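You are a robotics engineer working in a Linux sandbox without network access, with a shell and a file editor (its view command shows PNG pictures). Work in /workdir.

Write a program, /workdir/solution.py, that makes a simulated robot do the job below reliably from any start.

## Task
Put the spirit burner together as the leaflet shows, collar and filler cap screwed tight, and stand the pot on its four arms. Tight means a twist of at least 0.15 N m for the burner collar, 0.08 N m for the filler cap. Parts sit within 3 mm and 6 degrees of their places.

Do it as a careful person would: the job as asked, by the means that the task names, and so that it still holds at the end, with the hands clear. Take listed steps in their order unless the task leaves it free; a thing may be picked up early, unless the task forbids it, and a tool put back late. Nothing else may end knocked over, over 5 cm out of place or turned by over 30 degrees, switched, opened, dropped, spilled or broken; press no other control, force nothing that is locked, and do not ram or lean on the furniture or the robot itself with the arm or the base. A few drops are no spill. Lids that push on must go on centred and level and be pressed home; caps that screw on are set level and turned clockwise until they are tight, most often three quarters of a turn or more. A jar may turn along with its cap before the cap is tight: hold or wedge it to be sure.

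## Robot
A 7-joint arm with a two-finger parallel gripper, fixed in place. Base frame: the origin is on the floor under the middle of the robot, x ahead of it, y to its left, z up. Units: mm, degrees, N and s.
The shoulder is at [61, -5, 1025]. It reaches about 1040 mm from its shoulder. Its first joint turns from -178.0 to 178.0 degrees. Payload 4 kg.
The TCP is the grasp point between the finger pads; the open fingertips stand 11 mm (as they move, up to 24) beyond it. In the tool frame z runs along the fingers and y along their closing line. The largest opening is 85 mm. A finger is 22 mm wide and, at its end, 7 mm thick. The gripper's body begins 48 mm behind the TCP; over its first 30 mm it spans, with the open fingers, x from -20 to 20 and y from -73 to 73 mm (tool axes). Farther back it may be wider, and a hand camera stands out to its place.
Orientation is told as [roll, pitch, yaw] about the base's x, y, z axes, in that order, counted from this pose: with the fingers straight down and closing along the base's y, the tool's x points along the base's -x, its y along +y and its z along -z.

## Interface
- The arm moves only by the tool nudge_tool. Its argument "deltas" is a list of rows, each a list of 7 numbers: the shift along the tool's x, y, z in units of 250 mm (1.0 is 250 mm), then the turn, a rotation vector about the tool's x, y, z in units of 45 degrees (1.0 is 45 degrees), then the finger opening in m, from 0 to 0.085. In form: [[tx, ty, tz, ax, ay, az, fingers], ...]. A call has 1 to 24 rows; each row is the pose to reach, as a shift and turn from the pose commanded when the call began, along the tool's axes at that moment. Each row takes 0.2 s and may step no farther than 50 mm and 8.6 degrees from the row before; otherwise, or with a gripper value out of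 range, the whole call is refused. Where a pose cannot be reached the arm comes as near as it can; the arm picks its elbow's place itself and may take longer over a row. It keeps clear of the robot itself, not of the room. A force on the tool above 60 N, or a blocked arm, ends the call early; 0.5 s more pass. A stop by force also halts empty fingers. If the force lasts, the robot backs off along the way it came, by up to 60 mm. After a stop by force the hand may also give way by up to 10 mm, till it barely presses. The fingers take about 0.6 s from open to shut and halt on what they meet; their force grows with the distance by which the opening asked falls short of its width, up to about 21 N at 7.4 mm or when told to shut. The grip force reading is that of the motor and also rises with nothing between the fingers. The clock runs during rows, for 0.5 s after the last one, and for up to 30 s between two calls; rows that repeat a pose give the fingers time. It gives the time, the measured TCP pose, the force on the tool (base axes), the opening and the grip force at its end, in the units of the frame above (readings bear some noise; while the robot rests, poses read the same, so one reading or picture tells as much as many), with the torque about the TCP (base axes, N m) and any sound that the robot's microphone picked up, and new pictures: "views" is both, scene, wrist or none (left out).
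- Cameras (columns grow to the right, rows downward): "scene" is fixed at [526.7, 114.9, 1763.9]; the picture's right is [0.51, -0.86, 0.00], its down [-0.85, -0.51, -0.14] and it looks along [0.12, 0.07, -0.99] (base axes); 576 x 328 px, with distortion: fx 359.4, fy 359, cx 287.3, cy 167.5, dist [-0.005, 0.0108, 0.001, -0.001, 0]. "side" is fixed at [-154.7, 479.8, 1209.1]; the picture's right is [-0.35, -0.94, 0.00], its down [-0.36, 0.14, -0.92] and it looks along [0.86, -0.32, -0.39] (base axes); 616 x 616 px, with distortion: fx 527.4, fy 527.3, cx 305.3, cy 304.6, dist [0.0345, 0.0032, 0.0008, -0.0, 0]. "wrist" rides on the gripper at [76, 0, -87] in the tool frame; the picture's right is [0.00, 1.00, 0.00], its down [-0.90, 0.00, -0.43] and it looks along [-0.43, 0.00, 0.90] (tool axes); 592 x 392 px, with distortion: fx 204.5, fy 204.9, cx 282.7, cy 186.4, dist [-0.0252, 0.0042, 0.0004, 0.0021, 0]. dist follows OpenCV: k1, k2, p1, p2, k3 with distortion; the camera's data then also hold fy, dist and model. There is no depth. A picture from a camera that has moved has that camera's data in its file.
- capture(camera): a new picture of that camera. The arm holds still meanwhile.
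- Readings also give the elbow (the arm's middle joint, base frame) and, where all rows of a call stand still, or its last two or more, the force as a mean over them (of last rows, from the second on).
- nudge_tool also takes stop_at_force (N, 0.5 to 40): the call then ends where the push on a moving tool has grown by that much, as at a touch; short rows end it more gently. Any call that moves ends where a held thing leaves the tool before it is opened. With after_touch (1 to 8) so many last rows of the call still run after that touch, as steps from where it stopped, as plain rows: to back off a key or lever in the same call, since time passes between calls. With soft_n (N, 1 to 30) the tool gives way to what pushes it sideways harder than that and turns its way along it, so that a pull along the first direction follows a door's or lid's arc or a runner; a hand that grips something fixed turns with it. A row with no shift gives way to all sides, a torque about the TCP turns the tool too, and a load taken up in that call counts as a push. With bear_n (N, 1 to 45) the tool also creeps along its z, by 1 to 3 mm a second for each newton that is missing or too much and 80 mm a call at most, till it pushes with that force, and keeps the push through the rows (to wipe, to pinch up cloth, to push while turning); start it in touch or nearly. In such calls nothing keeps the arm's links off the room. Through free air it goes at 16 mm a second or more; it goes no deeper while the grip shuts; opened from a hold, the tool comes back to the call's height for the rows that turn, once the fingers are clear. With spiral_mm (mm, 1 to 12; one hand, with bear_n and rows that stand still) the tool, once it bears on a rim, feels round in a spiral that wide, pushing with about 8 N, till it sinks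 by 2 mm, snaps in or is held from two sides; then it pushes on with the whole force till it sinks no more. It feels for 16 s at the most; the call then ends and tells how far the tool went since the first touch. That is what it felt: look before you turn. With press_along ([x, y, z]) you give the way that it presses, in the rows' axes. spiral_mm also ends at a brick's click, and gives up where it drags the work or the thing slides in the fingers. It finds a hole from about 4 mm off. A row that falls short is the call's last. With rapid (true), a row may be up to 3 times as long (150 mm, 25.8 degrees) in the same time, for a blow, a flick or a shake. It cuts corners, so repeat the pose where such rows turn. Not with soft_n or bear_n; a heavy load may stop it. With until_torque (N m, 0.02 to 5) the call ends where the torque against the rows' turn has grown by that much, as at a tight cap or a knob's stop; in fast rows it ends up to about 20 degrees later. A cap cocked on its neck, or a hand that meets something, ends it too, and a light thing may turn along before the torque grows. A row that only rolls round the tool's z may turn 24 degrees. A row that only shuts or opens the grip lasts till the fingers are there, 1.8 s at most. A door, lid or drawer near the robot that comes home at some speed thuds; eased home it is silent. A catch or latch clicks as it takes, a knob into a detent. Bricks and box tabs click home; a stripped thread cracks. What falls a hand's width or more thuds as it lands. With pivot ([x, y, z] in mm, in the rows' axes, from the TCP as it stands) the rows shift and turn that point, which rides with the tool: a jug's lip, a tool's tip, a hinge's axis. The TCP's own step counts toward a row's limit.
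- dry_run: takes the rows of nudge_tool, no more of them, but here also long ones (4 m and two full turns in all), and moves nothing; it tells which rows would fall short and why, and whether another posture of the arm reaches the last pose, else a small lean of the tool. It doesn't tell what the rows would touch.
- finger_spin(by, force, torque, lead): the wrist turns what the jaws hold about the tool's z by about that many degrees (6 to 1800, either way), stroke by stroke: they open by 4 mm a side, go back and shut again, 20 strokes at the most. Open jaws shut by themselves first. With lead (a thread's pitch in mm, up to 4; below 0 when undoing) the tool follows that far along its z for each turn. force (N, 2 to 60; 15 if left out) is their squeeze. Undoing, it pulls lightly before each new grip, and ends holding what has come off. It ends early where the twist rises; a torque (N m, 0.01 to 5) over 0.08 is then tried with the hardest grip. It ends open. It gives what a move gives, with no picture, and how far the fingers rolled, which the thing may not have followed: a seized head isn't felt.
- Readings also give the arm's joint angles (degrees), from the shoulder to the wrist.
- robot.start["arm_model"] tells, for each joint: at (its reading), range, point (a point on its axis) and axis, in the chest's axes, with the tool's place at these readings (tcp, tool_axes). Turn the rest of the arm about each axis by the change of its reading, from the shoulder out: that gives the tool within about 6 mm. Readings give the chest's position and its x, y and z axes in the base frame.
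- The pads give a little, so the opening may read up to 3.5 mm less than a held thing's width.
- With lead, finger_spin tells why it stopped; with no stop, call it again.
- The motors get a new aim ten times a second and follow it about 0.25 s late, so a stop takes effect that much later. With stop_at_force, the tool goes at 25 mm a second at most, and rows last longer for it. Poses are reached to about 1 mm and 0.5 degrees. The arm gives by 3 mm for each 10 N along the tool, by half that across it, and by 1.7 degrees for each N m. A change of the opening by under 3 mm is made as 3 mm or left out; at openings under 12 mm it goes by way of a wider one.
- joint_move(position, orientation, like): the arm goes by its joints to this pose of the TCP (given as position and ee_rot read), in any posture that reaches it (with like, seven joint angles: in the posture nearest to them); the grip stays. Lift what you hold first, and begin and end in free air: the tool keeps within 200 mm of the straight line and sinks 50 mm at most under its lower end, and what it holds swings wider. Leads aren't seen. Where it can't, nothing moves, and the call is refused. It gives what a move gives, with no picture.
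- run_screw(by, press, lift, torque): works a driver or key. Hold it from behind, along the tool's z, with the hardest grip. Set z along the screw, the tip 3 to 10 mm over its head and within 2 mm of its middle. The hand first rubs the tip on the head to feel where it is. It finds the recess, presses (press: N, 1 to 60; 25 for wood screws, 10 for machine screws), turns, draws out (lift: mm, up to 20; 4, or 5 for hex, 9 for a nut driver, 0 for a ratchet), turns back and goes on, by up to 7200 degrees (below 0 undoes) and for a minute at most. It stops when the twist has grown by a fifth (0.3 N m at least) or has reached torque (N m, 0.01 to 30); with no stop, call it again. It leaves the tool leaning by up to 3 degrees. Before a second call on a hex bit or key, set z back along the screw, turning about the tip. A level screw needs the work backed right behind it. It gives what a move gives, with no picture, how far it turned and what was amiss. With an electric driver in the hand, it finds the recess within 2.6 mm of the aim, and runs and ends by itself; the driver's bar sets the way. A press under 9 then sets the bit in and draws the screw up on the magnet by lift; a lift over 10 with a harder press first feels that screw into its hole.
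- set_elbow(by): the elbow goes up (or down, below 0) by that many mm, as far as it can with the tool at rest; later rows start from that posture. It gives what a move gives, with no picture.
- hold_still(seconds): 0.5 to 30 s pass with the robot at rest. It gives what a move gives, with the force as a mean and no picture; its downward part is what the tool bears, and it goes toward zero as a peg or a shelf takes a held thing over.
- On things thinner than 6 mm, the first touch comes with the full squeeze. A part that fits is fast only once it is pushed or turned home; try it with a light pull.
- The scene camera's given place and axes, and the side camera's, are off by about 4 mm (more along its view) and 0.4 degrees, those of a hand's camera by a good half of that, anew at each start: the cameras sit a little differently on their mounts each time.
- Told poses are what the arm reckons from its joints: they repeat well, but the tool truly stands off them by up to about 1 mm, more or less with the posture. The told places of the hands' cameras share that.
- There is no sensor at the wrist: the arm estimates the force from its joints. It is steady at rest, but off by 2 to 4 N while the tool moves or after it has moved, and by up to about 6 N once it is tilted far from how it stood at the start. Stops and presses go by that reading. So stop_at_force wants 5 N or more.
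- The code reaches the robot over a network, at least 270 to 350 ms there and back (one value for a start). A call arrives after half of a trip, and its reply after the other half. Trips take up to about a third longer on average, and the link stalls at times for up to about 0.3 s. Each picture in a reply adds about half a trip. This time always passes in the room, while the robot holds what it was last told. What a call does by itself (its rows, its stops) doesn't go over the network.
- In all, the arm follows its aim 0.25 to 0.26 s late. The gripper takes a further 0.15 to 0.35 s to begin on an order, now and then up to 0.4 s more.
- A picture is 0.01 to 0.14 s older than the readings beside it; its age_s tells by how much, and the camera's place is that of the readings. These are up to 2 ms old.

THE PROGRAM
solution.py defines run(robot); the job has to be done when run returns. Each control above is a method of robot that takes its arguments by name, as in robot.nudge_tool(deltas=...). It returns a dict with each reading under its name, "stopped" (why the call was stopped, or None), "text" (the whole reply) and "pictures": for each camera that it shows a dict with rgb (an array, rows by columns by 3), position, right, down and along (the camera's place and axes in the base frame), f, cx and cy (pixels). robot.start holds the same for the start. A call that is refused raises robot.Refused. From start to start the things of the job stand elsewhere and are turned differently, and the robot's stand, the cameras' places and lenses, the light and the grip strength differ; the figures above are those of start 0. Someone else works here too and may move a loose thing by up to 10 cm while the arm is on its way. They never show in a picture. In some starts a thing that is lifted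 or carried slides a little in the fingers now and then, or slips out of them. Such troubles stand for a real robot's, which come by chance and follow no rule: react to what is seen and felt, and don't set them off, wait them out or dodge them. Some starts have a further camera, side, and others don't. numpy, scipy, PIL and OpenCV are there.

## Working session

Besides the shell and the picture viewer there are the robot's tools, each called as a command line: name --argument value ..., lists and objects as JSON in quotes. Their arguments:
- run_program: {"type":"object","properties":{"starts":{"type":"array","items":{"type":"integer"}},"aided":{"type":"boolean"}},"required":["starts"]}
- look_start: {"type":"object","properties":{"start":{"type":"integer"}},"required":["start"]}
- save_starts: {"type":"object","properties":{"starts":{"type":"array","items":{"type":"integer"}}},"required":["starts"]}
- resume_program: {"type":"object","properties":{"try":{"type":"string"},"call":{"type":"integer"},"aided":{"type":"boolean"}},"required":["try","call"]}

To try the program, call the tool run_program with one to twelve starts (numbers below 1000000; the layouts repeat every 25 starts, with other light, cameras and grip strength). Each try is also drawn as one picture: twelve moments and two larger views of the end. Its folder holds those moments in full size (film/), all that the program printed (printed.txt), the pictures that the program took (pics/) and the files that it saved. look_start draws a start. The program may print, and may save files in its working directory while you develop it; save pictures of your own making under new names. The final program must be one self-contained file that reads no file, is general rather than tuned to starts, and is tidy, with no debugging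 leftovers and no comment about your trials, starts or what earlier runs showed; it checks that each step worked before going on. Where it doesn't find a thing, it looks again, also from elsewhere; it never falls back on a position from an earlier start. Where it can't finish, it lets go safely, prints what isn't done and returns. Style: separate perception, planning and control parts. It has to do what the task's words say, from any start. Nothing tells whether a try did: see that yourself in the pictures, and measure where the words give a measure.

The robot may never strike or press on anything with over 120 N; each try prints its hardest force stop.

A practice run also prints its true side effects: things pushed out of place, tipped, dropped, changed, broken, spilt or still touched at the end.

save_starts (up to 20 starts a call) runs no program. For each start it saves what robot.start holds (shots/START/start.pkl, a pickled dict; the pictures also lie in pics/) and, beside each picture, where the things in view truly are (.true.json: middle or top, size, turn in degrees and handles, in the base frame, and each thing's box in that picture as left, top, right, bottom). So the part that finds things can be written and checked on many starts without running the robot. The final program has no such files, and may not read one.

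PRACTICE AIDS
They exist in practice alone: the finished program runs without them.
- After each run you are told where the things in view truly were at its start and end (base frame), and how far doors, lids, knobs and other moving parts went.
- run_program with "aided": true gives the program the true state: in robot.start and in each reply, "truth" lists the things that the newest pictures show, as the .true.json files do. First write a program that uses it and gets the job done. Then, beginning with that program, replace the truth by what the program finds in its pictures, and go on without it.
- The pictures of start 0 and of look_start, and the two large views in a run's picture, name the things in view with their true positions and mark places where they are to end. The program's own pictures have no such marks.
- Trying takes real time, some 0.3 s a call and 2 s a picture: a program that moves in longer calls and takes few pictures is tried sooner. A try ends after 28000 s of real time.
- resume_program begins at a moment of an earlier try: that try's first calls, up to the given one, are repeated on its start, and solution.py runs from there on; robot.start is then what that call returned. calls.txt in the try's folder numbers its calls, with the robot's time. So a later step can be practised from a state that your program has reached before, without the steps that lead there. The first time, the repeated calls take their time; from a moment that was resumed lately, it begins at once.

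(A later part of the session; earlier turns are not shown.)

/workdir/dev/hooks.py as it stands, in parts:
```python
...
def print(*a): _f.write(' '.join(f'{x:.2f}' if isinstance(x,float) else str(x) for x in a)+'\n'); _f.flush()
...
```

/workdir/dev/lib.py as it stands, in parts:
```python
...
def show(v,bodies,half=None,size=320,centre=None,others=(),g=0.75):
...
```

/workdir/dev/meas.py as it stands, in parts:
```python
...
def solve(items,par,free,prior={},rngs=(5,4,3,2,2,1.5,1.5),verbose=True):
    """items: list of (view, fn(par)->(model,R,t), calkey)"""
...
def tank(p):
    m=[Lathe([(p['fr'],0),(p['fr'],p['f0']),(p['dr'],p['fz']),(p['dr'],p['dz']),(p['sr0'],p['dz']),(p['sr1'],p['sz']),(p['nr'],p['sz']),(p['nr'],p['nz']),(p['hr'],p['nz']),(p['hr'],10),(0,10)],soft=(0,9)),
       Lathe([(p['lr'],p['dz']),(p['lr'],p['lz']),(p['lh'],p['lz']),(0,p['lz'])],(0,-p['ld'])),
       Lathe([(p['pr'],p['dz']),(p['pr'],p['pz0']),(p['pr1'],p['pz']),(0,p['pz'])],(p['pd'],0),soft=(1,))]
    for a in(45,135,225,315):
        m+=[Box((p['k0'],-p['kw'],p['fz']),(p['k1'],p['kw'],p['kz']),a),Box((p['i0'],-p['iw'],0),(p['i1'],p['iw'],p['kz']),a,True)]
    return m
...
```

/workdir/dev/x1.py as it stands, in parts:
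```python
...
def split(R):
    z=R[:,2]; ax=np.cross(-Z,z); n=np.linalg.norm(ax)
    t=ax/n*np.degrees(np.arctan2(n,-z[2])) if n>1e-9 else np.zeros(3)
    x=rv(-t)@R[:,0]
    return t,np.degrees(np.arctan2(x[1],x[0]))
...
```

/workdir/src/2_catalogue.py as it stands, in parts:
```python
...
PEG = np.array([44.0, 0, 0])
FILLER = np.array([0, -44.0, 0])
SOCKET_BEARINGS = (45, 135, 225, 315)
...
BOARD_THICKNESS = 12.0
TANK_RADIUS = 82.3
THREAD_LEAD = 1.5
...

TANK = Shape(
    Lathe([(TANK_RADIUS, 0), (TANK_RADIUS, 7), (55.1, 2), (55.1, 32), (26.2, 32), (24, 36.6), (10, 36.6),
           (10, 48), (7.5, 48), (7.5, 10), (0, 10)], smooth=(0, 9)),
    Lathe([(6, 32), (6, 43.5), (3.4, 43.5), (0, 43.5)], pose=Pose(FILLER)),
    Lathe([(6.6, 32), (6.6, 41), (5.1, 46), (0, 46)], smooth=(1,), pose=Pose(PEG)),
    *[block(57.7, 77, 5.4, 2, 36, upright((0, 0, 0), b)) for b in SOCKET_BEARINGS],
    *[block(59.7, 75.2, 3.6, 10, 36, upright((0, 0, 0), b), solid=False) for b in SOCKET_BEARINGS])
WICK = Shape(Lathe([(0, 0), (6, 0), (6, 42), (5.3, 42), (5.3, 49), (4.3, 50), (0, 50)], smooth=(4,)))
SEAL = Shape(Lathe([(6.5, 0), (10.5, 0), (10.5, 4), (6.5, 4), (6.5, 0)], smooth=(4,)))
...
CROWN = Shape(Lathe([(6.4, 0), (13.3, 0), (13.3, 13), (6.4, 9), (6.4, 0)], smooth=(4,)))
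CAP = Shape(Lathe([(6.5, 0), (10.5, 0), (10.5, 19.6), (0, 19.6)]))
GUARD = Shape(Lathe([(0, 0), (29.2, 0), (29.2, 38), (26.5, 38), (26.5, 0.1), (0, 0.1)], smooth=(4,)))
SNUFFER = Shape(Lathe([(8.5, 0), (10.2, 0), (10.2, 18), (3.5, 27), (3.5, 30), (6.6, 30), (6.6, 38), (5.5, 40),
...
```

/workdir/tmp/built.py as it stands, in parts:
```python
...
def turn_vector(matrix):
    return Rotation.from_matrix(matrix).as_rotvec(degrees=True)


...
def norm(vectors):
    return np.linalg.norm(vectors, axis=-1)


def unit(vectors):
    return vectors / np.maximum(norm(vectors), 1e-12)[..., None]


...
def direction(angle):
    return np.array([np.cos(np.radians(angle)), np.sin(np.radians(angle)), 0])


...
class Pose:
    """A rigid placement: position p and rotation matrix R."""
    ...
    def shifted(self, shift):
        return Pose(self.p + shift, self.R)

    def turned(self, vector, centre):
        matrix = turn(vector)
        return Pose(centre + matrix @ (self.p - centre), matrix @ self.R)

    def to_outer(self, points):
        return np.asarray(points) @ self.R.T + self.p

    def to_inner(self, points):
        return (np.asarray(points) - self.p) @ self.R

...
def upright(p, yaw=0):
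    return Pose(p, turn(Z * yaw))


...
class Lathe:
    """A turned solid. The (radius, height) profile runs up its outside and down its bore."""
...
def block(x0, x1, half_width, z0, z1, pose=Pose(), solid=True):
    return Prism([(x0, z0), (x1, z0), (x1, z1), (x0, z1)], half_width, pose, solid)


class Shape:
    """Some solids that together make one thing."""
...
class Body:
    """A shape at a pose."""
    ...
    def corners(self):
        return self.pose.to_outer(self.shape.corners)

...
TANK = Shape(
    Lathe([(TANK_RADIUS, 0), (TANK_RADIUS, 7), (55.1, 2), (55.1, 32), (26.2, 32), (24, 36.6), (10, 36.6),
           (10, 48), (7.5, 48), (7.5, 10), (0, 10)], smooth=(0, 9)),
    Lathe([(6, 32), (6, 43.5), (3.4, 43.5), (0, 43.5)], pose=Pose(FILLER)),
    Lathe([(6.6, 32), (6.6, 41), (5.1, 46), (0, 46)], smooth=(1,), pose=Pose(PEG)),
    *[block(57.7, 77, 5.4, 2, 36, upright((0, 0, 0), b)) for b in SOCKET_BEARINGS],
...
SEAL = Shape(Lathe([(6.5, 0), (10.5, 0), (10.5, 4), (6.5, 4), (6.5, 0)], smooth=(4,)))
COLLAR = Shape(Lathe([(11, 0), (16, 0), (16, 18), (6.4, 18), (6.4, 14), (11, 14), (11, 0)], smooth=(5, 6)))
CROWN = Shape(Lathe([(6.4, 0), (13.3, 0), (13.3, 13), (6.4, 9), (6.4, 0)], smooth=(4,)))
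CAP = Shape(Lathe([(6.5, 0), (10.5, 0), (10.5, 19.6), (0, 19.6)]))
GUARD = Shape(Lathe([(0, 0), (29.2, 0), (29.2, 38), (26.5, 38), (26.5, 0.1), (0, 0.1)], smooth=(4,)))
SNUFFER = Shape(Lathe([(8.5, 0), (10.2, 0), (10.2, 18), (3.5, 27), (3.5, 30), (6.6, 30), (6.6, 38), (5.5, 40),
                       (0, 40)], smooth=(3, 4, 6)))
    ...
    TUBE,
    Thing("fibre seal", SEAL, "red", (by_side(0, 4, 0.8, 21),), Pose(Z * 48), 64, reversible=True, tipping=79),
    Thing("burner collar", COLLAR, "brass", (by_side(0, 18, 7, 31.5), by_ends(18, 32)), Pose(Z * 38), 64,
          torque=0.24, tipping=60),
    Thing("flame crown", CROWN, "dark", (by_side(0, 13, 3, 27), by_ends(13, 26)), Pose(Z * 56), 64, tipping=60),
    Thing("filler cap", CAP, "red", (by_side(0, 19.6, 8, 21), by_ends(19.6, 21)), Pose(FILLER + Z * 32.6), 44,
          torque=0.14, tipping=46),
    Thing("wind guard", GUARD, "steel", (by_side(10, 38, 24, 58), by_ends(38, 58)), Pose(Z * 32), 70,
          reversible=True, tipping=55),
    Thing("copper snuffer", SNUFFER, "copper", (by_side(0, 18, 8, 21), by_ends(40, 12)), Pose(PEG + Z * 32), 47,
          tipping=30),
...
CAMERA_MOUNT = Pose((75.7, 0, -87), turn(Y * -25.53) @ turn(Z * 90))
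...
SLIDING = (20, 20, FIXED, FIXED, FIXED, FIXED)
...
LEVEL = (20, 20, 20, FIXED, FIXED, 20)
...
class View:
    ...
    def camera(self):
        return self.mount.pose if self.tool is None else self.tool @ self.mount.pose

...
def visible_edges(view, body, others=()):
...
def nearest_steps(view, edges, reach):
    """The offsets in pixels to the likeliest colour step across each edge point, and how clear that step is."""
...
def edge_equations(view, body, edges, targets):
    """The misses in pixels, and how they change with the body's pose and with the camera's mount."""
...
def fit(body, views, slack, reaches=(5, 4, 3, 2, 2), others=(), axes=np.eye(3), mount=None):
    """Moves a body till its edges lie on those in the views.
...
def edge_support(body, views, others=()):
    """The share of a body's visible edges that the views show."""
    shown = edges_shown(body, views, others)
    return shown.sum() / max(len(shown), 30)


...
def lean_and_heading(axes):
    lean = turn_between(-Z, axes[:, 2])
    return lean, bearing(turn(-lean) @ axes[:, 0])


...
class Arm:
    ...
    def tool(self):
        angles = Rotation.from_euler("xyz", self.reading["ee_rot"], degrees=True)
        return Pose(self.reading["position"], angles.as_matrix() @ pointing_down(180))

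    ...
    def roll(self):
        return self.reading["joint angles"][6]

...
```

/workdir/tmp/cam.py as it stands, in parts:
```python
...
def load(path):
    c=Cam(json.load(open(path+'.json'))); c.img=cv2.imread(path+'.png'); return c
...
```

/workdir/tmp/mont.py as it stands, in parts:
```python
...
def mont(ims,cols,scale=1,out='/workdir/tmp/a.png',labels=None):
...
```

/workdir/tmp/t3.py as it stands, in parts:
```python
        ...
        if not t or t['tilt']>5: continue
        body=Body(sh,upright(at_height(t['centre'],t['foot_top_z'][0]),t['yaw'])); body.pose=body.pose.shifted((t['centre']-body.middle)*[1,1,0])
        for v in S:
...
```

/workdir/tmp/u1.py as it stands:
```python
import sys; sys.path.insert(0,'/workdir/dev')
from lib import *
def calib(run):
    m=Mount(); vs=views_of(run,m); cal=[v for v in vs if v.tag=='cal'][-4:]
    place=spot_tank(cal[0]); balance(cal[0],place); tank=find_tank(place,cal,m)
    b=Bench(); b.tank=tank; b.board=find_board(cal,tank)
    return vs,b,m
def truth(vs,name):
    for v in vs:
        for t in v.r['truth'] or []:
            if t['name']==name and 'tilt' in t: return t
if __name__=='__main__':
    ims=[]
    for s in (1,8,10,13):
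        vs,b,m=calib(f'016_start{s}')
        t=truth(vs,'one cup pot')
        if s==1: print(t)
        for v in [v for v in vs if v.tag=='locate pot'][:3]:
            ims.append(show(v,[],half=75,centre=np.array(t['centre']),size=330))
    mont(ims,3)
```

View /workdir/tmp/a.png

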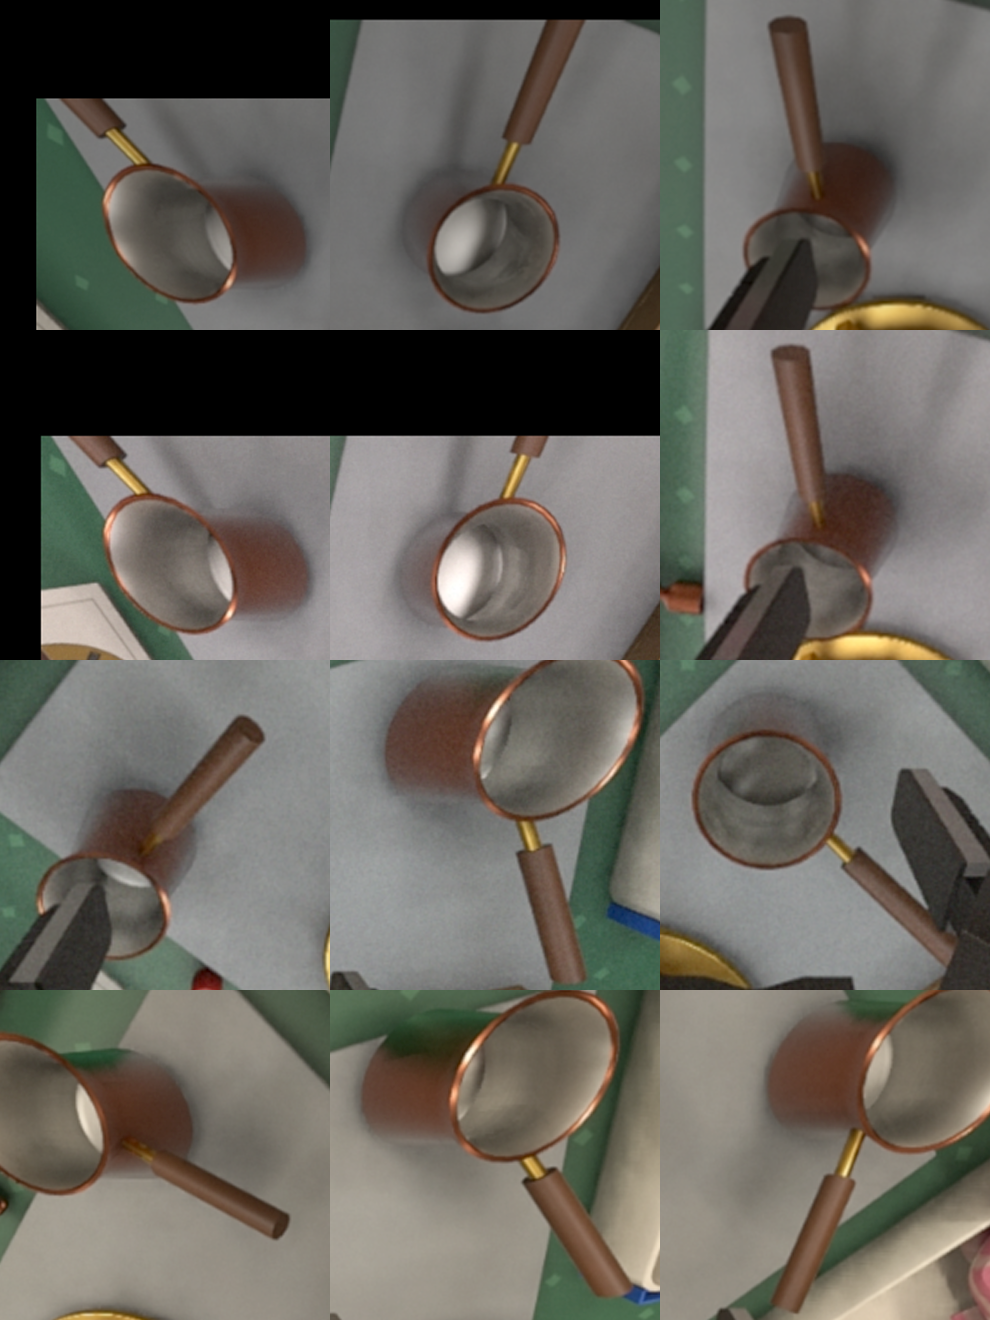

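```bash
cd /workdir && cat > tmp/u2.py <<'E'
from u1 import *
names={'fibre seal':SEAL,'burner collar':COLLAR,'flame crown':CROWN,'filler cap':CAP,'wind guard':GUARD,'copper snuffer':SNUFFER}
for s in map(int,sys.argv[1:]):
    vs,b,m=calib(f'016_start{s}')
    tt=[t for t in vs[1].r['truth'] if 'tank' in t['name']]
    print('start',s,'tank',b.tank.pose.p,tt[0]['centre'],tt[0]['foot_top_z'],'mount',m.pose.p-CAMERA_MOUNT.p,turn_vector(m.pose.R@CAMERA_MOUNT.R.T))
    for v in vs:
        nm=v.tag[7:]
        if v.tag=='cal':
            tk=fit(Body(TANK,b.tank.pose),[v],LEVEL); print('  cal',v.tool.p,v.r['ee_rot'],(tk.pose.p-b.tank.pose.p),round(edge_support(tk,[v]),2),np.round(v.r['joint angles']))
        elif nm in names and len(sys.argv)==2:
            t=truth([v],nm)
            if t is None or t['tilt']>1: continue
            body=Body(names[nm],Pose((*t['centre'][:2],t['foot_top_z'][0])))
            p0=body.pose.p.copy(); fit(body,[v],SLIDING,(7,5,4,3,2)); e=body.pose.p-p0
            print(' ',nm[-6:],'err',e[:2],'in tool',(e@v.tool.R)[:2],'eye',(v.camera.p-p0).round(),'yaw',round(lean_and_heading(v.tool.R)[1]),round(edge_support(body,[v]),2))
E
cd tmp; python3 u2.py 22; python3 u2.py 1
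```

```text
start 22 tank [605.19 415.44 730.76] [605.0, 416.0, 761.0] [737.0, 785.0] mount [ 0.75 -0.91  1.9 ] [-0.41  0.08 -0.43]
  cal [ 578.5  396.1 1044. ] [0.1, 3.8, -142.6] [-0.61 -0.02 -0.79] 0.78 [ 32.  52. -22.  29.  18.  98.  -5.]
  cal [ 591.1  406.3 1044.5] [-0.2, 2.3, -142.6] [ 0.02 -0.16  0.48] 0.82 [ 36.  62. -20.   5.  19. 111.  -1.]
  cal [ 591.8  407.5 1042.9] [1.1, 1.9, -124.0] [ 0.08  0.1  -0.34] 0.8 [ 38.  63.  -6.   1.   7. 114.  19.]
  cal [ 592.9  406.8 1042.1] [-0.3, 2.2, -143.2] [0.37 0.06 0.79] 0.82 [ 37.  63. -15.   1.  14. 113.  -1.]
  e seal err [-0.61 -0.51] in tool [-0.13 -0.78] eye [ -1. 101. 141.] yaw 120 0.94
  e seal err [-0.16  2.34] in tool [2.1  1.04] eye [-88. -52. 141.] yaw 120 0.82
  e seal err [-1.59  1.22] in tool [ 0.26 -1.99] eye [ 89. -51. 141.] yaw 60 0.89
   crown err [-0.69 -0.76] in tool [-0.69  0.75] eye [ 91.  55. 150.] yaw 0 0.79
   crown err [-0.26  0.28] in tool [-0.37  0.08] eye [   1. -101.  150.] yaw -60 0.85
   crown err [ 1.4  -0.08] in tool [0.63 1.25] eye [-52.  93. 149.] yaw 60 0.72
  er cap err [ 0.92 -0.19] in tool [0.3  0.89] eye [-52.  90. 150.] yaw 60 0.86
  er cap err [-0.74 -0.2 ] in tool [-0.74 -0.2 ] eye [ 26. -45. 150.] yaw 30 0.72
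  er cap err [0.5  1.77] in tool [1.28 1.32] eye [-90. -52. 150.] yaw 120 0.76
   guard err [-1.77  0.21] in tool [ 1.07 -1.42] eye [ 95.  57. 171.] yaw 120 0.63
   guard err [ 0.35 -0.01] in tool [-0.18  0.3 ] eye [-57.  98. 171.] yaw 120 0.78
   guard err [-1.16  0.67] in tool [ 1.34 -0.01] eye [ -0.   1. 172.] yaw 150 0.81
   guard err [0. 0.] in tool [0. 0.] eye [ 77. 307. 176.] yaw 90 0.0
   guard err [0. 0.] in tool [0. 0.] eye [244. 242. 216.] yaw 30 0.0
   guard err [-5.22 -1.19] in tool [-5.13  1.07] eye [175. 252. 177.] yaw 0 0.12
start 1 tank [493.01 287.51 736.22] [494.0, 287.0, 761.0] [737.0, 785.0] mount [ 3.87 -2.66 -0.61] [-0.02 -0.37  0.1 ]
  cal [ 457.6  277.4 1048.3] [-0.1, -0.2, -145.2] [ 0.14  0.07 -4.6 ] 0.77 [ 55.  26.  33.  75. -14.  83.  12.]
  cal [494.2 283.5 825.3] [0.0, -0.1, -145.0] [-0.05  0.07  0.12] 0.73 [ 49.  44.  27.  90. -23.  53.  21.]
  cal [494.3 284.3 825.9] [0.2, -0.2, -55.3] [ 0.08 -0.02  0.13] 0.73 [35. 42.  4. 89. -3. 49. 94.]
  cal [494.3 284.1 825.7] [0.0, -0.2, 125.1] [-0.09  0.06 -0.37] 0.81 [ 61.  50.  49.  90. -42.  60. -55.]
  collar err [-0.8  0.6] in tool [ 0.12 -0.99] eye [ 52.  96. 154.] yaw 60 0.83
  collar err [-1.77  2.42] in tool [2.75 1.22] eye [-31. -45. 153.] yaw 150 0.73
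  collar err [-0.45  2.23] in tool [ 0.73 -2.15] eye [ 93. -47. 153.] yaw 30 0.76
   crown err [1.13 1.2 ] in tool [1.2  1.13] eye [-91.  55. 149.] yaw 90 0.68
   crown err [-0.9   1.76] in tool [ 1.06 -1.67] eye [ 45. -22. 149.] yaw 60 0.58
   crown err [ 0.97 -0.05] in tool [ 0.53 -0.82] eye [-47. -91. 149.] yaw -60 0.73
  er cap err [-0.8  -1.87] in tool [0.24 2.02] eye [ 94.  52. 152.] yaw -30 0.82
  er cap err [ 0.82 -1.21] in tool [1.32 0.63] eye [-22. -44. 152.] yaw -30 0.72
  er cap err [ 0.03 -0.24] in tool [-0.24  0.03] eye [-54.  94. 152.] yaw 90 0.91
   guard err [1.06 1.03] in tool [1.04 1.06] eye [109.   4. 171.] yaw 90 0.3
   guard err [0.83 2.12] in tool [2.13 0.83] eye [-58.   4. 172.] yaw 90 0.74
   guard err [-0.47  0.24] in tool [ 0.24 -0.47] eye [ -2. 115. 171.] yaw 90 0.78
  nuffer err [0.21 0.69] in tool [0.69 0.21] eye [-94.  56. 167.] yaw 90 0.82
  nuffer err [-0.47  2.09] in tool [ 1.58 -1.46] eye [ 46. -22. 165.] yaw 60 0.76
  nuffer err [ 1.01 -0.52] in tool [ 1.13 -0.05] eye [-48. -92. 166.] yaw -30 0.79
```

```bash
cd /workdir && cat > tmp/u3.py <<'E'
from u1 import *
names={'fibre seal':SEAL,'burner collar':COLLAR,'flame crown':CROWN,'filler cap':CAP,'wind guard':GUARD,'copper snuffer':SNUFFER}
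def sightings(vs,b):
    out=[]
    for v in vs:
        for t in v.r['truth'] or []:
            if t['name'] in names and t.get('tilt')==0:
                body=Body(names[t['name']],Pose((*t['centre'][:2],t['foot_top_z'][0])))
            elif 'tank' in t['name'] and 'foot_top_z' in t:
                body=Body(TANK,upright((*t['centre'][:2],737),b.tank.pose.yaw))
            else: continue
            if norm(v.camera.p-body.middle)<(400 if body.shape is TANK else 260): out.append((v,body))
    return out
def truecal(vs,b,m):
    ss=sightings(vs,b); off=np.zeros(3)
    for reach in (6,4,3,2,2):
        A=np.diag(np.r_[[1/4]*3,[1/25]*3,[1/.25]*3])*1.0; y=np.zeros(9)
        for v,body in ss:
            e=visible_edges(v,body)
            if len(e.pixels)<20: continue
            o,w=nearest_steps(v,e,reach); mi,bb,bm=edge_equations(v,body,e,e.pixels+o[:,None]*e.normals)
            S=np.c_[bb[:,:3],bm]; W=S.T*w/(1+(mi/max(.6,reach/3))**2)*min(1,150/len(w)); A+=W@S; y-=W@mi
        st=np.linalg.solve(A,y); off+=st[:3]
        for v,body in ss: body.pose=body.pose.shifted(st[:3])
        m.pose=m.pose.turned(st[6:],m.pose.p).shifted(st[3:6])
    return ss,off
def resid(ss):
    es=[]
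    for v,body in ss:
        if body.shape is TANK or not v.tag.startswith('locate') or norm(v.camera.p-body.middle)>210: continue
        c=fit(Body(body.shape,body.pose),[v],SLIDING,(5,4,3,2))
        if edge_support(c,[v])>.6: es.append(np.r_[(c.pose.p-body.pose.p)[:2],((c.pose.p-body.pose.p)@v.tool.R)[:2]])
    es=np.array(es); return len(es),es.mean(0),es.std(0)
if __name__=='__main__':
  for s in map(int,sys.argv[1:]):
    vs,b,m=calib(f'016_start{s}')
    vs=vs[:45]
    print('start',s,'mount',m.pose.p-CAMERA_MOUNT.p,turn_vector(m.pose.R@CAMERA_MOUNT.R.T),*resid(sightings(vs,b)))
    ss,off=truecal(vs,b,m)
    print('   true  ',m.pose.p-CAMERA_MOUNT.p,turn_vector(m.pose.R@CAMERA_MOUNT.R.T),*resid(ss),'off',off)
E
cd tmp; (python3 u3.py 1 3 4 5 10 > o1 &  python3 u3.py 13 17 19 23 24 > o2; wait); cat o1 o2
```

```text
start 1 mount [ 3.87 -2.66 -0.61] [-0.02 -0.37  0.1 ] 44 [-0.13  0.58  0.83 -0.16] [0.86 1.13 0.83 0.98]
   true   [ 2.   -2.83  1.44] [-0.01 -0.17 -0.03] 49 [0.04 0.02 0.11 0.09] [0.34 0.58 0.45 0.47] off [-0.62  0.26 -0.53]
start 3 mount [ 2.04  1.09 -3.41] [-0.41 -0.18 -0.13] 48 [0.23 0.54 0.9  0.03] [1.13 1.08 0.86 1.11]
   true   [0.71 1.34 5.34] [-0.36 -0.13 -0.01] 52 [0.09 0.06 0.25 0.02] [0.44 0.4  0.4  0.39] off [ 0.2   0.   -6.91]
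start 4 mount [ 0.35 -0.12 -5.08] [-0.07 -0.04  0.02] 35 [0.76 0.77 1.17 0.01] [1.3  0.99 0.6  1.46]
   true   [-1.31  0.01 -3.08] [0.   0.15 0.06] 34 [ 0.02  0.17  0.28 -0.04] [0.48 0.42 0.27 0.53] off [0.24 0.21 0.17]
start 5 mount [ 1.28  0.81 -5.43] [-0.09  0.17 -0.06] 28 [ 1.01 -0.36  0.78  0.49] [0.92 1.03 0.99 1.11]
   true   [-0.26  0.87 -4.51] [-0.02  0.34 -0.12] 29 [ 0.15 -0.03  0.21 -0.02] [0.36 0.43 0.3  0.45] off [ 0.65 -0.64  0.74]
start 10 mount [ 1.37 -0.67 -1.36] [-0.05 -0.43 -0.33] 21 [ 1.4   0.88  1.3  -0.54] [1.11 1.03 1.07 1.37]
   true   [ 0.25 -0.04  5.75] [ 0.06 -0.3  -0.22] 26 [ 0.49  0.53  0.74 -0.02] [0.49 0.57 0.48 0.56] off [ 0.91  0.19 -5.21]
start 13 mount [ 1.45 -0.1   1.85] [-0.14 -0.15  0.2 ] 38 [0.34 0.2  0.49 0.17] [1.01 1.18 1.13 1.01]
   true   [-0.09 -0.01  5.46] [-0.08 -0.02  0.23] 40 [ 0.1  -0.04  0.13  0.05] [0.33 0.39 0.37 0.34] off [ 0.11 -0.35 -1.73]
start 17 mount [3.89 2.79 2.02] [-0.38 -0.02 -0.28] 19 [-0.75  0.31  0.02 -0.42] [1.21 0.97 1.15 1.25]
   true   [2.65 3.54 6.34] [-0.3   0.02  0.11] 22 [ 0.07  0.09  0.2  -0.09] [0.44 0.43 0.46 0.37] off [-1.07 -0.   -2.64]
start 19 mount [ 0.34 -1.36  0.97] [-0.32 -0.13 -0.09] 42 [ 0.24  0.49  0.82 -0.03] [1.16 1.1  0.84 1.22]
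   true   [-1.08 -1.63  3.56] [-0.37 -0.05 -0.08] 43 [ 0.09  0.03  0.11 -0.04] [0.4  0.36 0.37 0.4 ] off [ 0.11  0.08 -0.72]
start 23 mount [ 0.05 -0.46 -2.03] [-0.29 -0.29 -0.06] 26 [-0.07  0.83  0.95  0.06] [1.24 1.22 0.93 1.4 ]
   true   [-1.55 -0.47  4.83] [-0.3  -0.1  -0.06] 35 [0.   0.13 0.27 0.04] [0.39 0.48 0.39 0.41] off [-0.02  0.3  -4.62]
start 24 mount [ 3.06  1.82 -7.53] [-0.08  0.03  0.01] 44 [ 0.38 -0.02  0.77  0.29] [1.06 1.18 1.03 0.96]
   true   [ 1.22  1.94 -9.27] [-0.02  0.24  0.12] 45 [ 0.1  -0.08  0.14  0.07] [0.44 0.35 0.44 0.33] off [ 0.17 -0.1   3.6 ]
```

```bash
cd /workdir && cat > tmp/u4.py <<'E'
from u3 import *
# bundle adjustment with model corrections
runs=[]
for s in (1,3,4,5,13,19,23,24):
    vs,b,m=calib(f'016_start{s}'); vs=vs[:45]; ss,off=truecal(vs,b,m); runs.append((ss,m))
cols={}
def col(k): return cols.setdefault(k,len(cols))
def groups(body,pts):
    out=[[] for _ in pts]; nm=[k for k,v in dict(names,tank=TANK).items() if v is body.shape][0].split()[-1]
    done=np.zeros(len(pts),bool)
    for si,so in enumerate(body.shape.solids):
        q=so.pose.to_inner(pts)
        if isinstance(so,Lathe):
            r=norm(q[:,:2]); rad=unit(np.c_[q[:,:2],0*r])@so.pose.R.T
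            for r0,z0 in {tuple(x) for w in np.r_[so.walls,so.flats] for x in (w[:2],w[2:])}:
                hit=(abs(r-r0)<1e-3)&(abs(q[:,2]-z0)<1e-3)&~done; done|=hit
                for i in np.where(hit)[0]: out[i]=[(col((nm,si,r0,z0,'r')),rad[i]),(col((nm,si,r0,z0,'z')),Z)]
            for r0,z0,r1,z1 in so.outer_walls:
                hit=(q[:,2]>z0)&(q[:,2]<z1)&(abs(r-r0-(r1-r0)*(q[:,2]-z0)/(z1-z0))<1e-3)&~done; done|=hit
                for i in np.where(hit)[0]: out[i]=[(col((nm,si,r0,z0,'wall')),rad[i])]
        else:
            lo,hi=so.corners.min(0),so.corners.max(0); hit=((q>lo-1e-3)&(q<hi+1e-3)).all(1)&((abs(q-lo)<1e-3)|(abs(q-hi)<1e-3)).sum(1).__ge__(2)&~done; done|=hit
            for i in np.where(hit)[0]:
                for ax in range(3):
                    for lim,sg in ((lo,-1),(hi,1)):
                        if abs(q[i,ax]-lim[ax])<1e-3: out[i].append((col((nm,'sock',so.solid,'xyz'[ax],round(abs(lim[ax]),1))),so.pose.R[:,ax]*(sg if ax==1 else 1)))
    return out
rows=[]
for k,(ss,m) in enumerate(runs):
    for v,body in ss:
        e=visible_edges(v,body)
        if len(e.pixels)<20: continue
        o,w=nearest_steps(v,e,2); mi,bb,bm=edge_equations(v,body,e,e.pixels+o[:,None]*e.normals)
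        g=groups(body,e.points); S=np.zeros((len(mi),700))
        for i,gi in enumerate(g):
            for c,d in gi: S[i,c]=bb[i,:3]@(body.pose.R@d)
        S[:,[col(('run',k,j)) for j in range(9)]]=np.c_[bb[:,:3],bm]
        nm=[n for n,x in dict(names,tank=TANK).items() if x is body.shape][0]
        S[:,[col(('pos',k,nm,j)) for j in range(3)]]=bb[:,[0,1,5]]
        rows.append((S.astype(np.float32),mi,w))
n=len(cols); S=np.vstack([r[0][:,:n] for r in rows]); mi=np.concatenate([r[1] for r in rows]); w=np.concatenate([r[2] for r in rows])
pr=np.array([ (1/.5**2 if k[2]<3 else 1/25 if k[2]<6 else 4) if k[0]=='run' else 1/.4**2 if k[0]=='pos' else 1/.4**2 for k in cols])*30
x=np.zeros(n)
for _ in range(6):
    r=mi+S@x; W=S.T*(w/(1+(r/.5)**2)).astype(np.float32); x=np.linalg.solve((W@S).astype(float)+np.diag(pr),-W@mi)
info=np.diag(W@S)
last=None
for k,c in sorted(((k,c) for k,c in cols.items() if k[0] not in('run','pos')),key=lambda t:str(t[0])):
    if k[:2]!=last: print(); print(k[:2],end=': '); last=k[:2]
    if info[c]>20: print(' '.join(map(str,k[2:])),f'{x[c]:+.2f}',end=' | ')
print()
for k,(ss,m) in enumerate(runs): d=x[[cols[('run',k,j)] for j in range(9)]]; print(k,'mount',m.pose.p-CAMERA_MOUNT.p+d[3:6],turn_vector(m.pose.R@CAMERA_MOUNT.R.T)+d[6:],'doff',d[:3])
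E
cd tmp; time python3 u4.py
```

```text
('cap', 0): 10.5 0.0 r -0.15 | 10.5 0.0 wall +0.10 | 10.5 0.0 z +0.09 | 10.5 19.6 r -0.43 | 10.5 19.6 z -0.15 | 
('collar', 0): 11.0 0.0 r +0.02 | 16.0 0.0 r -0.05 | 16.0 0.0 wall +0.11 | 16.0 0.0 z -0.01 | 16.0 18.0 r +0.04 | 16.0 18.0 z -0.03 | 6.4 14.0 r +0.16 | 6.4 14.0 z +0.04 | 6.4 18.0 r +0.07 | 6.4 18.0 z +0.04 | 
('crown', 0): 13.3 0.0 r +0.05 | 13.3 0.0 wall +0.12 | 13.3 0.0 z +0.08 | 13.3 13.0 r +0.20 | 13.3 13.0 z -0.07 | 6.4 0.0 r +0.42 | 6.4 0.0 z +0.31 | 6.4 9.0 r +0.17 | 6.4 9.0 z -0.00 | 
('guard', 0): 26.5 38.0 r -0.67 | 26.5 38.0 z +0.07 | 29.2 0.0 r -0.19 | 29.2 0.0 wall -0.24 | 29.2 0.0 z +0.02 | 29.2 38.0 r -0.15 | 29.2 38.0 z +0.03 | 
('seal', 0): 10.5 0.0 r +0.01 | 10.5 0.0 wall +0.02 | 10.5 0.0 z +0.04 | 10.5 4.0 r +0.07 | 10.5 4.0 z -0.04 | 6.5 0.0 r +0.21 | 6.5 0.0 z +0.12 | 6.5 4.0 r +0.02 | 6.5 4.0 z +0.01 | 
('snuffer', 0): 10.2 0.0 r +0.08 | 10.2 0.0 wall +0.02 | 10.2 0.0 z +0.02 | 10.2 18.0 r +0.16 | 10.2 18.0 wall -0.09 | 10.2 18.0 z -0.09 | 5.5 40.0 r +0.07 | 5.5 40.0 z +0.02 | 6.6 30.0 r +0.16 | 6.6 30.0 wall +0.12 | 6.6 30.0 z -0.05 | 
('tank', 'sock'): False x 59.7 -0.74 | False x 75.2 +0.08 | False y 3.6 -0.01 | False z 36.0 +0.05 | True x 57.7 -0.59 | True x 77.0 -1.24 | True y 5.4 -0.10 | True z 36.0 -0.17 | 
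('tank', 0): 10.0 36.6 r +0.40 | 10.0 36.6 wall +0.32 | 10.0 36.6 z +0.12 | 10.0 48.0 r -0.18 | 10.0 48.0 z -0.25 | 24.0 36.6 r -0.44 | 24.0 36.6 z +0.30 | 26.2 32.0 r -0.53 | 26.2 32.0 wall -0.17 | 26.2 32.0 z +0.45 | 55.1 2.0 r -0.16 | 55.1 2.0 wall +0.43 | 55.1 2.0 z +0.02 | 55.1 32.0 r -0.76 | 55.1 32.0 z -0.06 | 7.5 48.0 r -0.08 | 7.5 48.0 z -0.08 | 82.3 0.0 wall -0.27 | 82.3 7.0 r -0.60 | 82.3 7.0 z +0.14 | 
('tank', 1): 3.4 43.5 r +0.05 | 3.4 43.5 z -0.24 | 6.0 32.0 r -0.16 | 6.0 32.0 wall -0.21 | 6.0 32.0 z +0.12 | 6.0 43.5 r -0.22 | 6.0 43.5 z -0.26 | 
('tank', 2): 5.1 46.0 r +0.04 | 5.1 46.0 z -0.14 | 6.6 32.0 r -0.06 | 6.6 32.0 wall -0.07 | 6.6 32.0 z +0.00 | 6.6 41.0 wall +0.03 | 
0 mount [ 1.9  -2.93  1.7 ] [-0.03 -0.2  -0.04] doff [-0.04  0.08  0.05]
1 mount [0.45 1.4  5.58] [-0.34 -0.13  0.01] doff [ 0.02 -0.05  0.11]
2 mount [-1.5   0.06 -2.79] [0.01 0.13 0.1 ] doff [-0.02  0.01  0.  ]
3 mount [-0.36  0.97 -4.11] [-0.   0.3 -0.1] doff [ 0.17 -0.16  0.02]
4 mount [-0.32  0.21  5.5 ] [-0.05 -0.04  0.27] doff [ 0.12 -0.1   0.22]
5 mount [-1.23 -1.23  3.83] [-0.26 -0.07 -0.04] doff [ 0.02 -0.02  0.04]
6 mount [-1.68 -0.36  5.07] [-0.27 -0.13 -0.05] doff [-0.01  0.03  0.06]
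7 mount [ 1.26  2.1  -8.81] [0.02 0.14 0.13] doff [ 0.05 -0.05  0.  ]
real	0m35.900s
user	0m35.881s
sys	0m2.588s
```

```bash
cd /workdir; python3 - <<'E'
import json
for t in json.load(open('/workdir/shots/0/pics/'+[f for f in __import__('os').listdir('/workdir/shots/0/pics') if 'scene' in f and 'true' in f][0])).get('things',[]) if 0 else []: pass
import glob
f=glob.glob('/workdir/shots/0/**/*scene*.true.json',recursive=True)[0]
d=json.load(open(f))
d=d if isinstance(d,list) else d[[k for k in d if isinstance(d[k],list)][0]]
for t in d: print({k:v for k,v in t.items() if k!='box'})
E
```

```text
{'name': 'spirit tank', 'centre': [682.0, 272.0, 761.0], 'size': [164.0, 164.0, 48.0], 'yaw': -45.0, 'tilt': 0, 'foot_top_z': [737.0, 785.0]}
{'name': 'wick tube', 'centre': [502.0, 283.0, 767.0], 'size': [12.0, 12.0, 50.0], 'yaw': -45.0, 'tilt': 0, 'foot_top_z': [742.0, 792.0]}
{'name': 'fibre seal', 'centre': [490.0, 457.0, 739.0], 'size': [21.0, 21.0, 4.0], 'yaw': 91.0, 'tilt': 0, 'foot_top_z': [737.0, 741.0]}
{'name': 'flame crown', 'centre': [564.0, 221.0, 743.0], 'size': [26.0, 28.0, 13.0], 'yaw': 96.0, 'tilt': 0, 'foot_top_z': [737.0, 750.0]}
{'name': 'wind guard', 'centre': [586.0, 486.0, 756.0], 'size': [58.0, 58.0, 38.0], 'yaw': -68.0, 'tilt': 0, 'foot_top_z': [737.0, 775.0]}
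{'name': 'copper snuffer', 'centre': [539.0, 259.0, 757.0], 'size': [21.0, 21.0, 40.0], 'yaw': -140.0, 'tilt': 0, 'foot_top_z': [737.0, 777.0]}
{'name': 'pot arm', 'centre': [699.0, 122.0, 779.0], 'size': [52.0, 4.0, 75.0], 'yaw': -135.0, 'tilt': 2, 'foot_top_z': [740.0, 817.0]}
{'name': 'pot arm', 'centre': [726.0, 96.0, 779.0], 'size': [52.0, 4.0, 75.0], 'yaw': -135.0, 'tilt': 2, 'foot_top_z': [740.0, 817.0]}
{'name': 'pot arm', 'centre': [753.0, 69.0, 779.0], 'size': [52.0, 4.0, 75.0], 'yaw': -135.0, 'tilt': 2, 'foot_top_z': [740.0, 817.0]}
{'name': 'pot arm', 'centre': [780.0, 42.0, 779.0], 'size': [52.0, 4.0, 75.0], 'yaw': -135.0, 'tilt': 2, 'foot_top_z': [740.0, 817.0]}
{'name': 'one cup pot', 'centre': [852.0, 173.0, 778.0], 'size': [133.0, 62.0, 82.0], 'yaw': -37.0, 'tilt': 0, 'foot_top_z': [737.0, 819.0]}
{'name': 'burner collar', 'centre': [557.0, 392.0, 746.0], 'size': [30.0, 32.0, 18.0], 'yaw': 12.0, 'tilt': 0, 'foot_top_z': [737.0, 755.0]}
{'name': 'filler cap', 'centre': [686.0, 436.0, 747.0], 'size': [21.0, 21.0, 20.0], 'yaw': 123.0, 'tilt': 0, 'foot_top_z': [737.0, 757.0]}
{'name': 'arm rack', 'centre': [725.0, 67.0, 749.0], 'size': [144.0, 44.0, 25.0], 'yaw': -45.0, 'tilt': 0, 'foot_top_z': [737.0, 762.0]}
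```

```bash
cd /workdir && python3 - <<'E'
import re
p='src/2_catalogue.py'; s=open(p).read()
a=s.index('TANK = Shape('); b=s.index('WICK = Shape(')
s=s[:a]+'''TANK = Shape(
    Lathe([(TANK_RADIUS, 0), (TANK_RADIUS, 7), (55, 2), (55, 31), (54.3, 32), (25.7, 32.4), (23.6, 36.9), (10.2, 36.9),
           (10, 47.8), (7.4, 47.9), (7.4, 10), (0, 10)], smooth=(0, 3, 10)),
    Lathe([(5.9, 32), (5.9, 43.3), (3.4, 43.3), (0, 43.3)], pose=Pose(FILLER)),
    Lathe([(6.6, 32), (6.6, 41), (5.1, 46), (0, 46)], smooth=(1,), pose=Pose(PEG)),
    *[block(57, 76, 5.3, 2, 35.9, upright((0, 0, 0), b)) for b in SOCKET_BEARINGS],
    *[block(59, 74.5, 3.6, 10, 35.9, upright((0, 0, 0), b), solid=False) for b in SOCKET_BEARINGS])
'''+s[b:]
s=s.replace('TANK_RADIUS = 82.3','TANK_RADIUS = 81.7').replace('(29.2, 0), (29.2, 38), (26.5, 38), (26.5, 0.1)','(29, 0), (29, 38), (26, 38), (26, 0.1)').replace('(10.5, 0), (10.5, 19.6), (0, 19.6)','(10.5, 0), (10.5, 19), (10, 19.6), (0, 19.6)], smooth=(2,)').replace('(0, 19.6)], smooth=(2,)]))','(0, 19.6)], smooth=(2,)))')
open(p,'w').write(s)
p='tmp/u4.py'; s=open(p).read()
s=s.replace("        else:\n            lo,hi","            if si: \n                for i in np.where(done&(r<9)&(q[:,2]>31))[0]: out[i]+=[(col((nm,si,'dx')),X),(col((nm,si,'dy')),Y)]\n        else:\n            lo,hi")
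open(p,'w').write(s)
E
grep -n '^CAP' src/2_catalogue.py; cd tmp; python3 u4.py | grep -v "^('seal\|^('snuffer"
cat > u5.py <<'E'
from u3 import *
ims=[]
vs,b,m=calib('016_start4')
for v in vs[1:4]:
    for k in (0,2):
        c=b.tank.pose.to_outer(direction(45+90*k+ (90 if v is vs[2] else 0))*66+Z*36)
        ims+=[show(v,[],half=20,centre=c,size=240),show(v,[b.tank],half=20,centre=c,size=240)]
mont(ims,4)
E
python3 u5.py
```

```text
26:CAP = Shape(Lathe([(6.5, 0), (10.5, 0), (10.5, 19), (10, 19.6), (0, 19.6)], smooth=(2,)))

('cap', 0): 10.0 19.6 r -0.08 | 10.0 19.6 z -0.14 | 10.5 0.0 r -0.14 | 10.5 0.0 wall +0.12 | 10.5 0.0 z +0.07 | 
('collar', 0): 11.0 0.0 r +0.03 | 16.0 0.0 r -0.04 | 16.0 0.0 wall +0.12 | 16.0 0.0 z -0.02 | 16.0 18.0 r +0.04 | 16.0 18.0 z -0.07 | 6.4 14.0 r +0.16 | 6.4 14.0 z +0.03 | 6.4 18.0 r +0.06 | 6.4 18.0 z +0.01 | 
('crown', 0): 13.3 0.0 r +0.06 | 13.3 0.0 wall +0.13 | 13.3 0.0 z +0.07 | 13.3 13.0 r +0.20 | 13.3 13.0 z -0.10 | 6.4 0.0 r +0.42 | 6.4 0.0 z +0.32 | 6.4 9.0 r +0.18 | 6.4 9.0 z -0.03 | 
('guard', 0): 26.0 38.0 r -0.23 | 26.0 38.0 z +0.05 | 29.0 0.0 r -0.04 | 29.0 0.0 wall -0.10 | 29.0 0.0 z -0.03 | 29.0 38.0 r +0.02 | 29.0 38.0 z +0.00 | 
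('tank', 'sock'): False x 59.0 -0.42 | False x 74.5 -0.54 | False y 3.6 -0.01 | False z 35.9 +0.18 | True x 57.0 -0.27 | True x 76.0 -0.58 | True y 5.3 +0.00 | True z 35.9 -0.07 | 
('tank', 0): 10.0 47.8 r -0.22 | 10.0 47.8 z -0.15 | 10.2 36.9 r +0.37 | 10.2 36.9 wall +0.34 | 10.2 36.9 z +0.01 | 23.6 36.9 r -0.14 | 23.6 36.9 z +0.04 | 25.7 32.4 r -0.16 | 25.7 32.4 wall -0.20 | 25.7 32.4 z +0.01 | 54.3 32.0 r -0.23 | 54.3 32.0 z -0.00 | 55.0 2.0 r -0.13 | 55.0 2.0 wall +0.55 | 55.0 2.0 z +0.10 | 7.4 47.9 r +0.04 | 7.4 47.9 z +0.01 | 81.7 0.0 wall -0.16 | 81.7 7.0 r -0.32 | 81.7 7.0 z +0.19 | 
('tank', 1): dx +0.01 | dy +0.53 | 3.4 43.3 r -0.02 | 3.4 43.3 z -0.07 | 5.9 32.0 r -0.20 | 5.9 32.0 wall -0.12 | 5.9 32.0 z +0.21 | 5.9 43.3 r -0.35 | 5.9 43.3 z -0.15 | 
('tank', 2): dx -0.72 | dy -0.02 | 5.1 46.0 r -0.02 | 5.1 46.0 z -0.00 | 6.6 32.0 r -0.14 | 6.6 32.0 wall -0.11 | 6.6 32.0 z +0.04 | 6.6 41.0 wall +0.09 | 
0 mount [ 1.82 -2.94  1.68] [-0.03 -0.19 -0.04] doff [-0.04 -0.01  0.04]
1 mount [0.35 1.45 2.5 ] [-0.33 -0.12  0.03] doff [-0.02 -0.04  0.09]
2 mount [-1.57  0.08 -1.52] [0.01 0.11 0.1 ] doff [-0.03 -0.02  0.  ]
3 mount [-0.51  0.82 -4.11] [-0.05  0.29 -0.1 ] doff [ 0.05 -0.08 -0.01]
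4 mount [-0.45  0.29  5.6 ] [-0.03 -0.04  0.28] doff [ 0.04 -0.08  0.26]
5 mount [-1.25 -1.04  3.3 ] [-0.22 -0.09 -0.02] doff [-0.05  0.    0.  ]
6 mount [-1.84 -0.42  2.67] [-0.27 -0.12 -0.06] doff [-0.    0.03  0.05]
7 mount [ 1.33  2.12 -7.04] [0.03 0.09 0.13] doff [-0.   -0.03 -0.  ]
```

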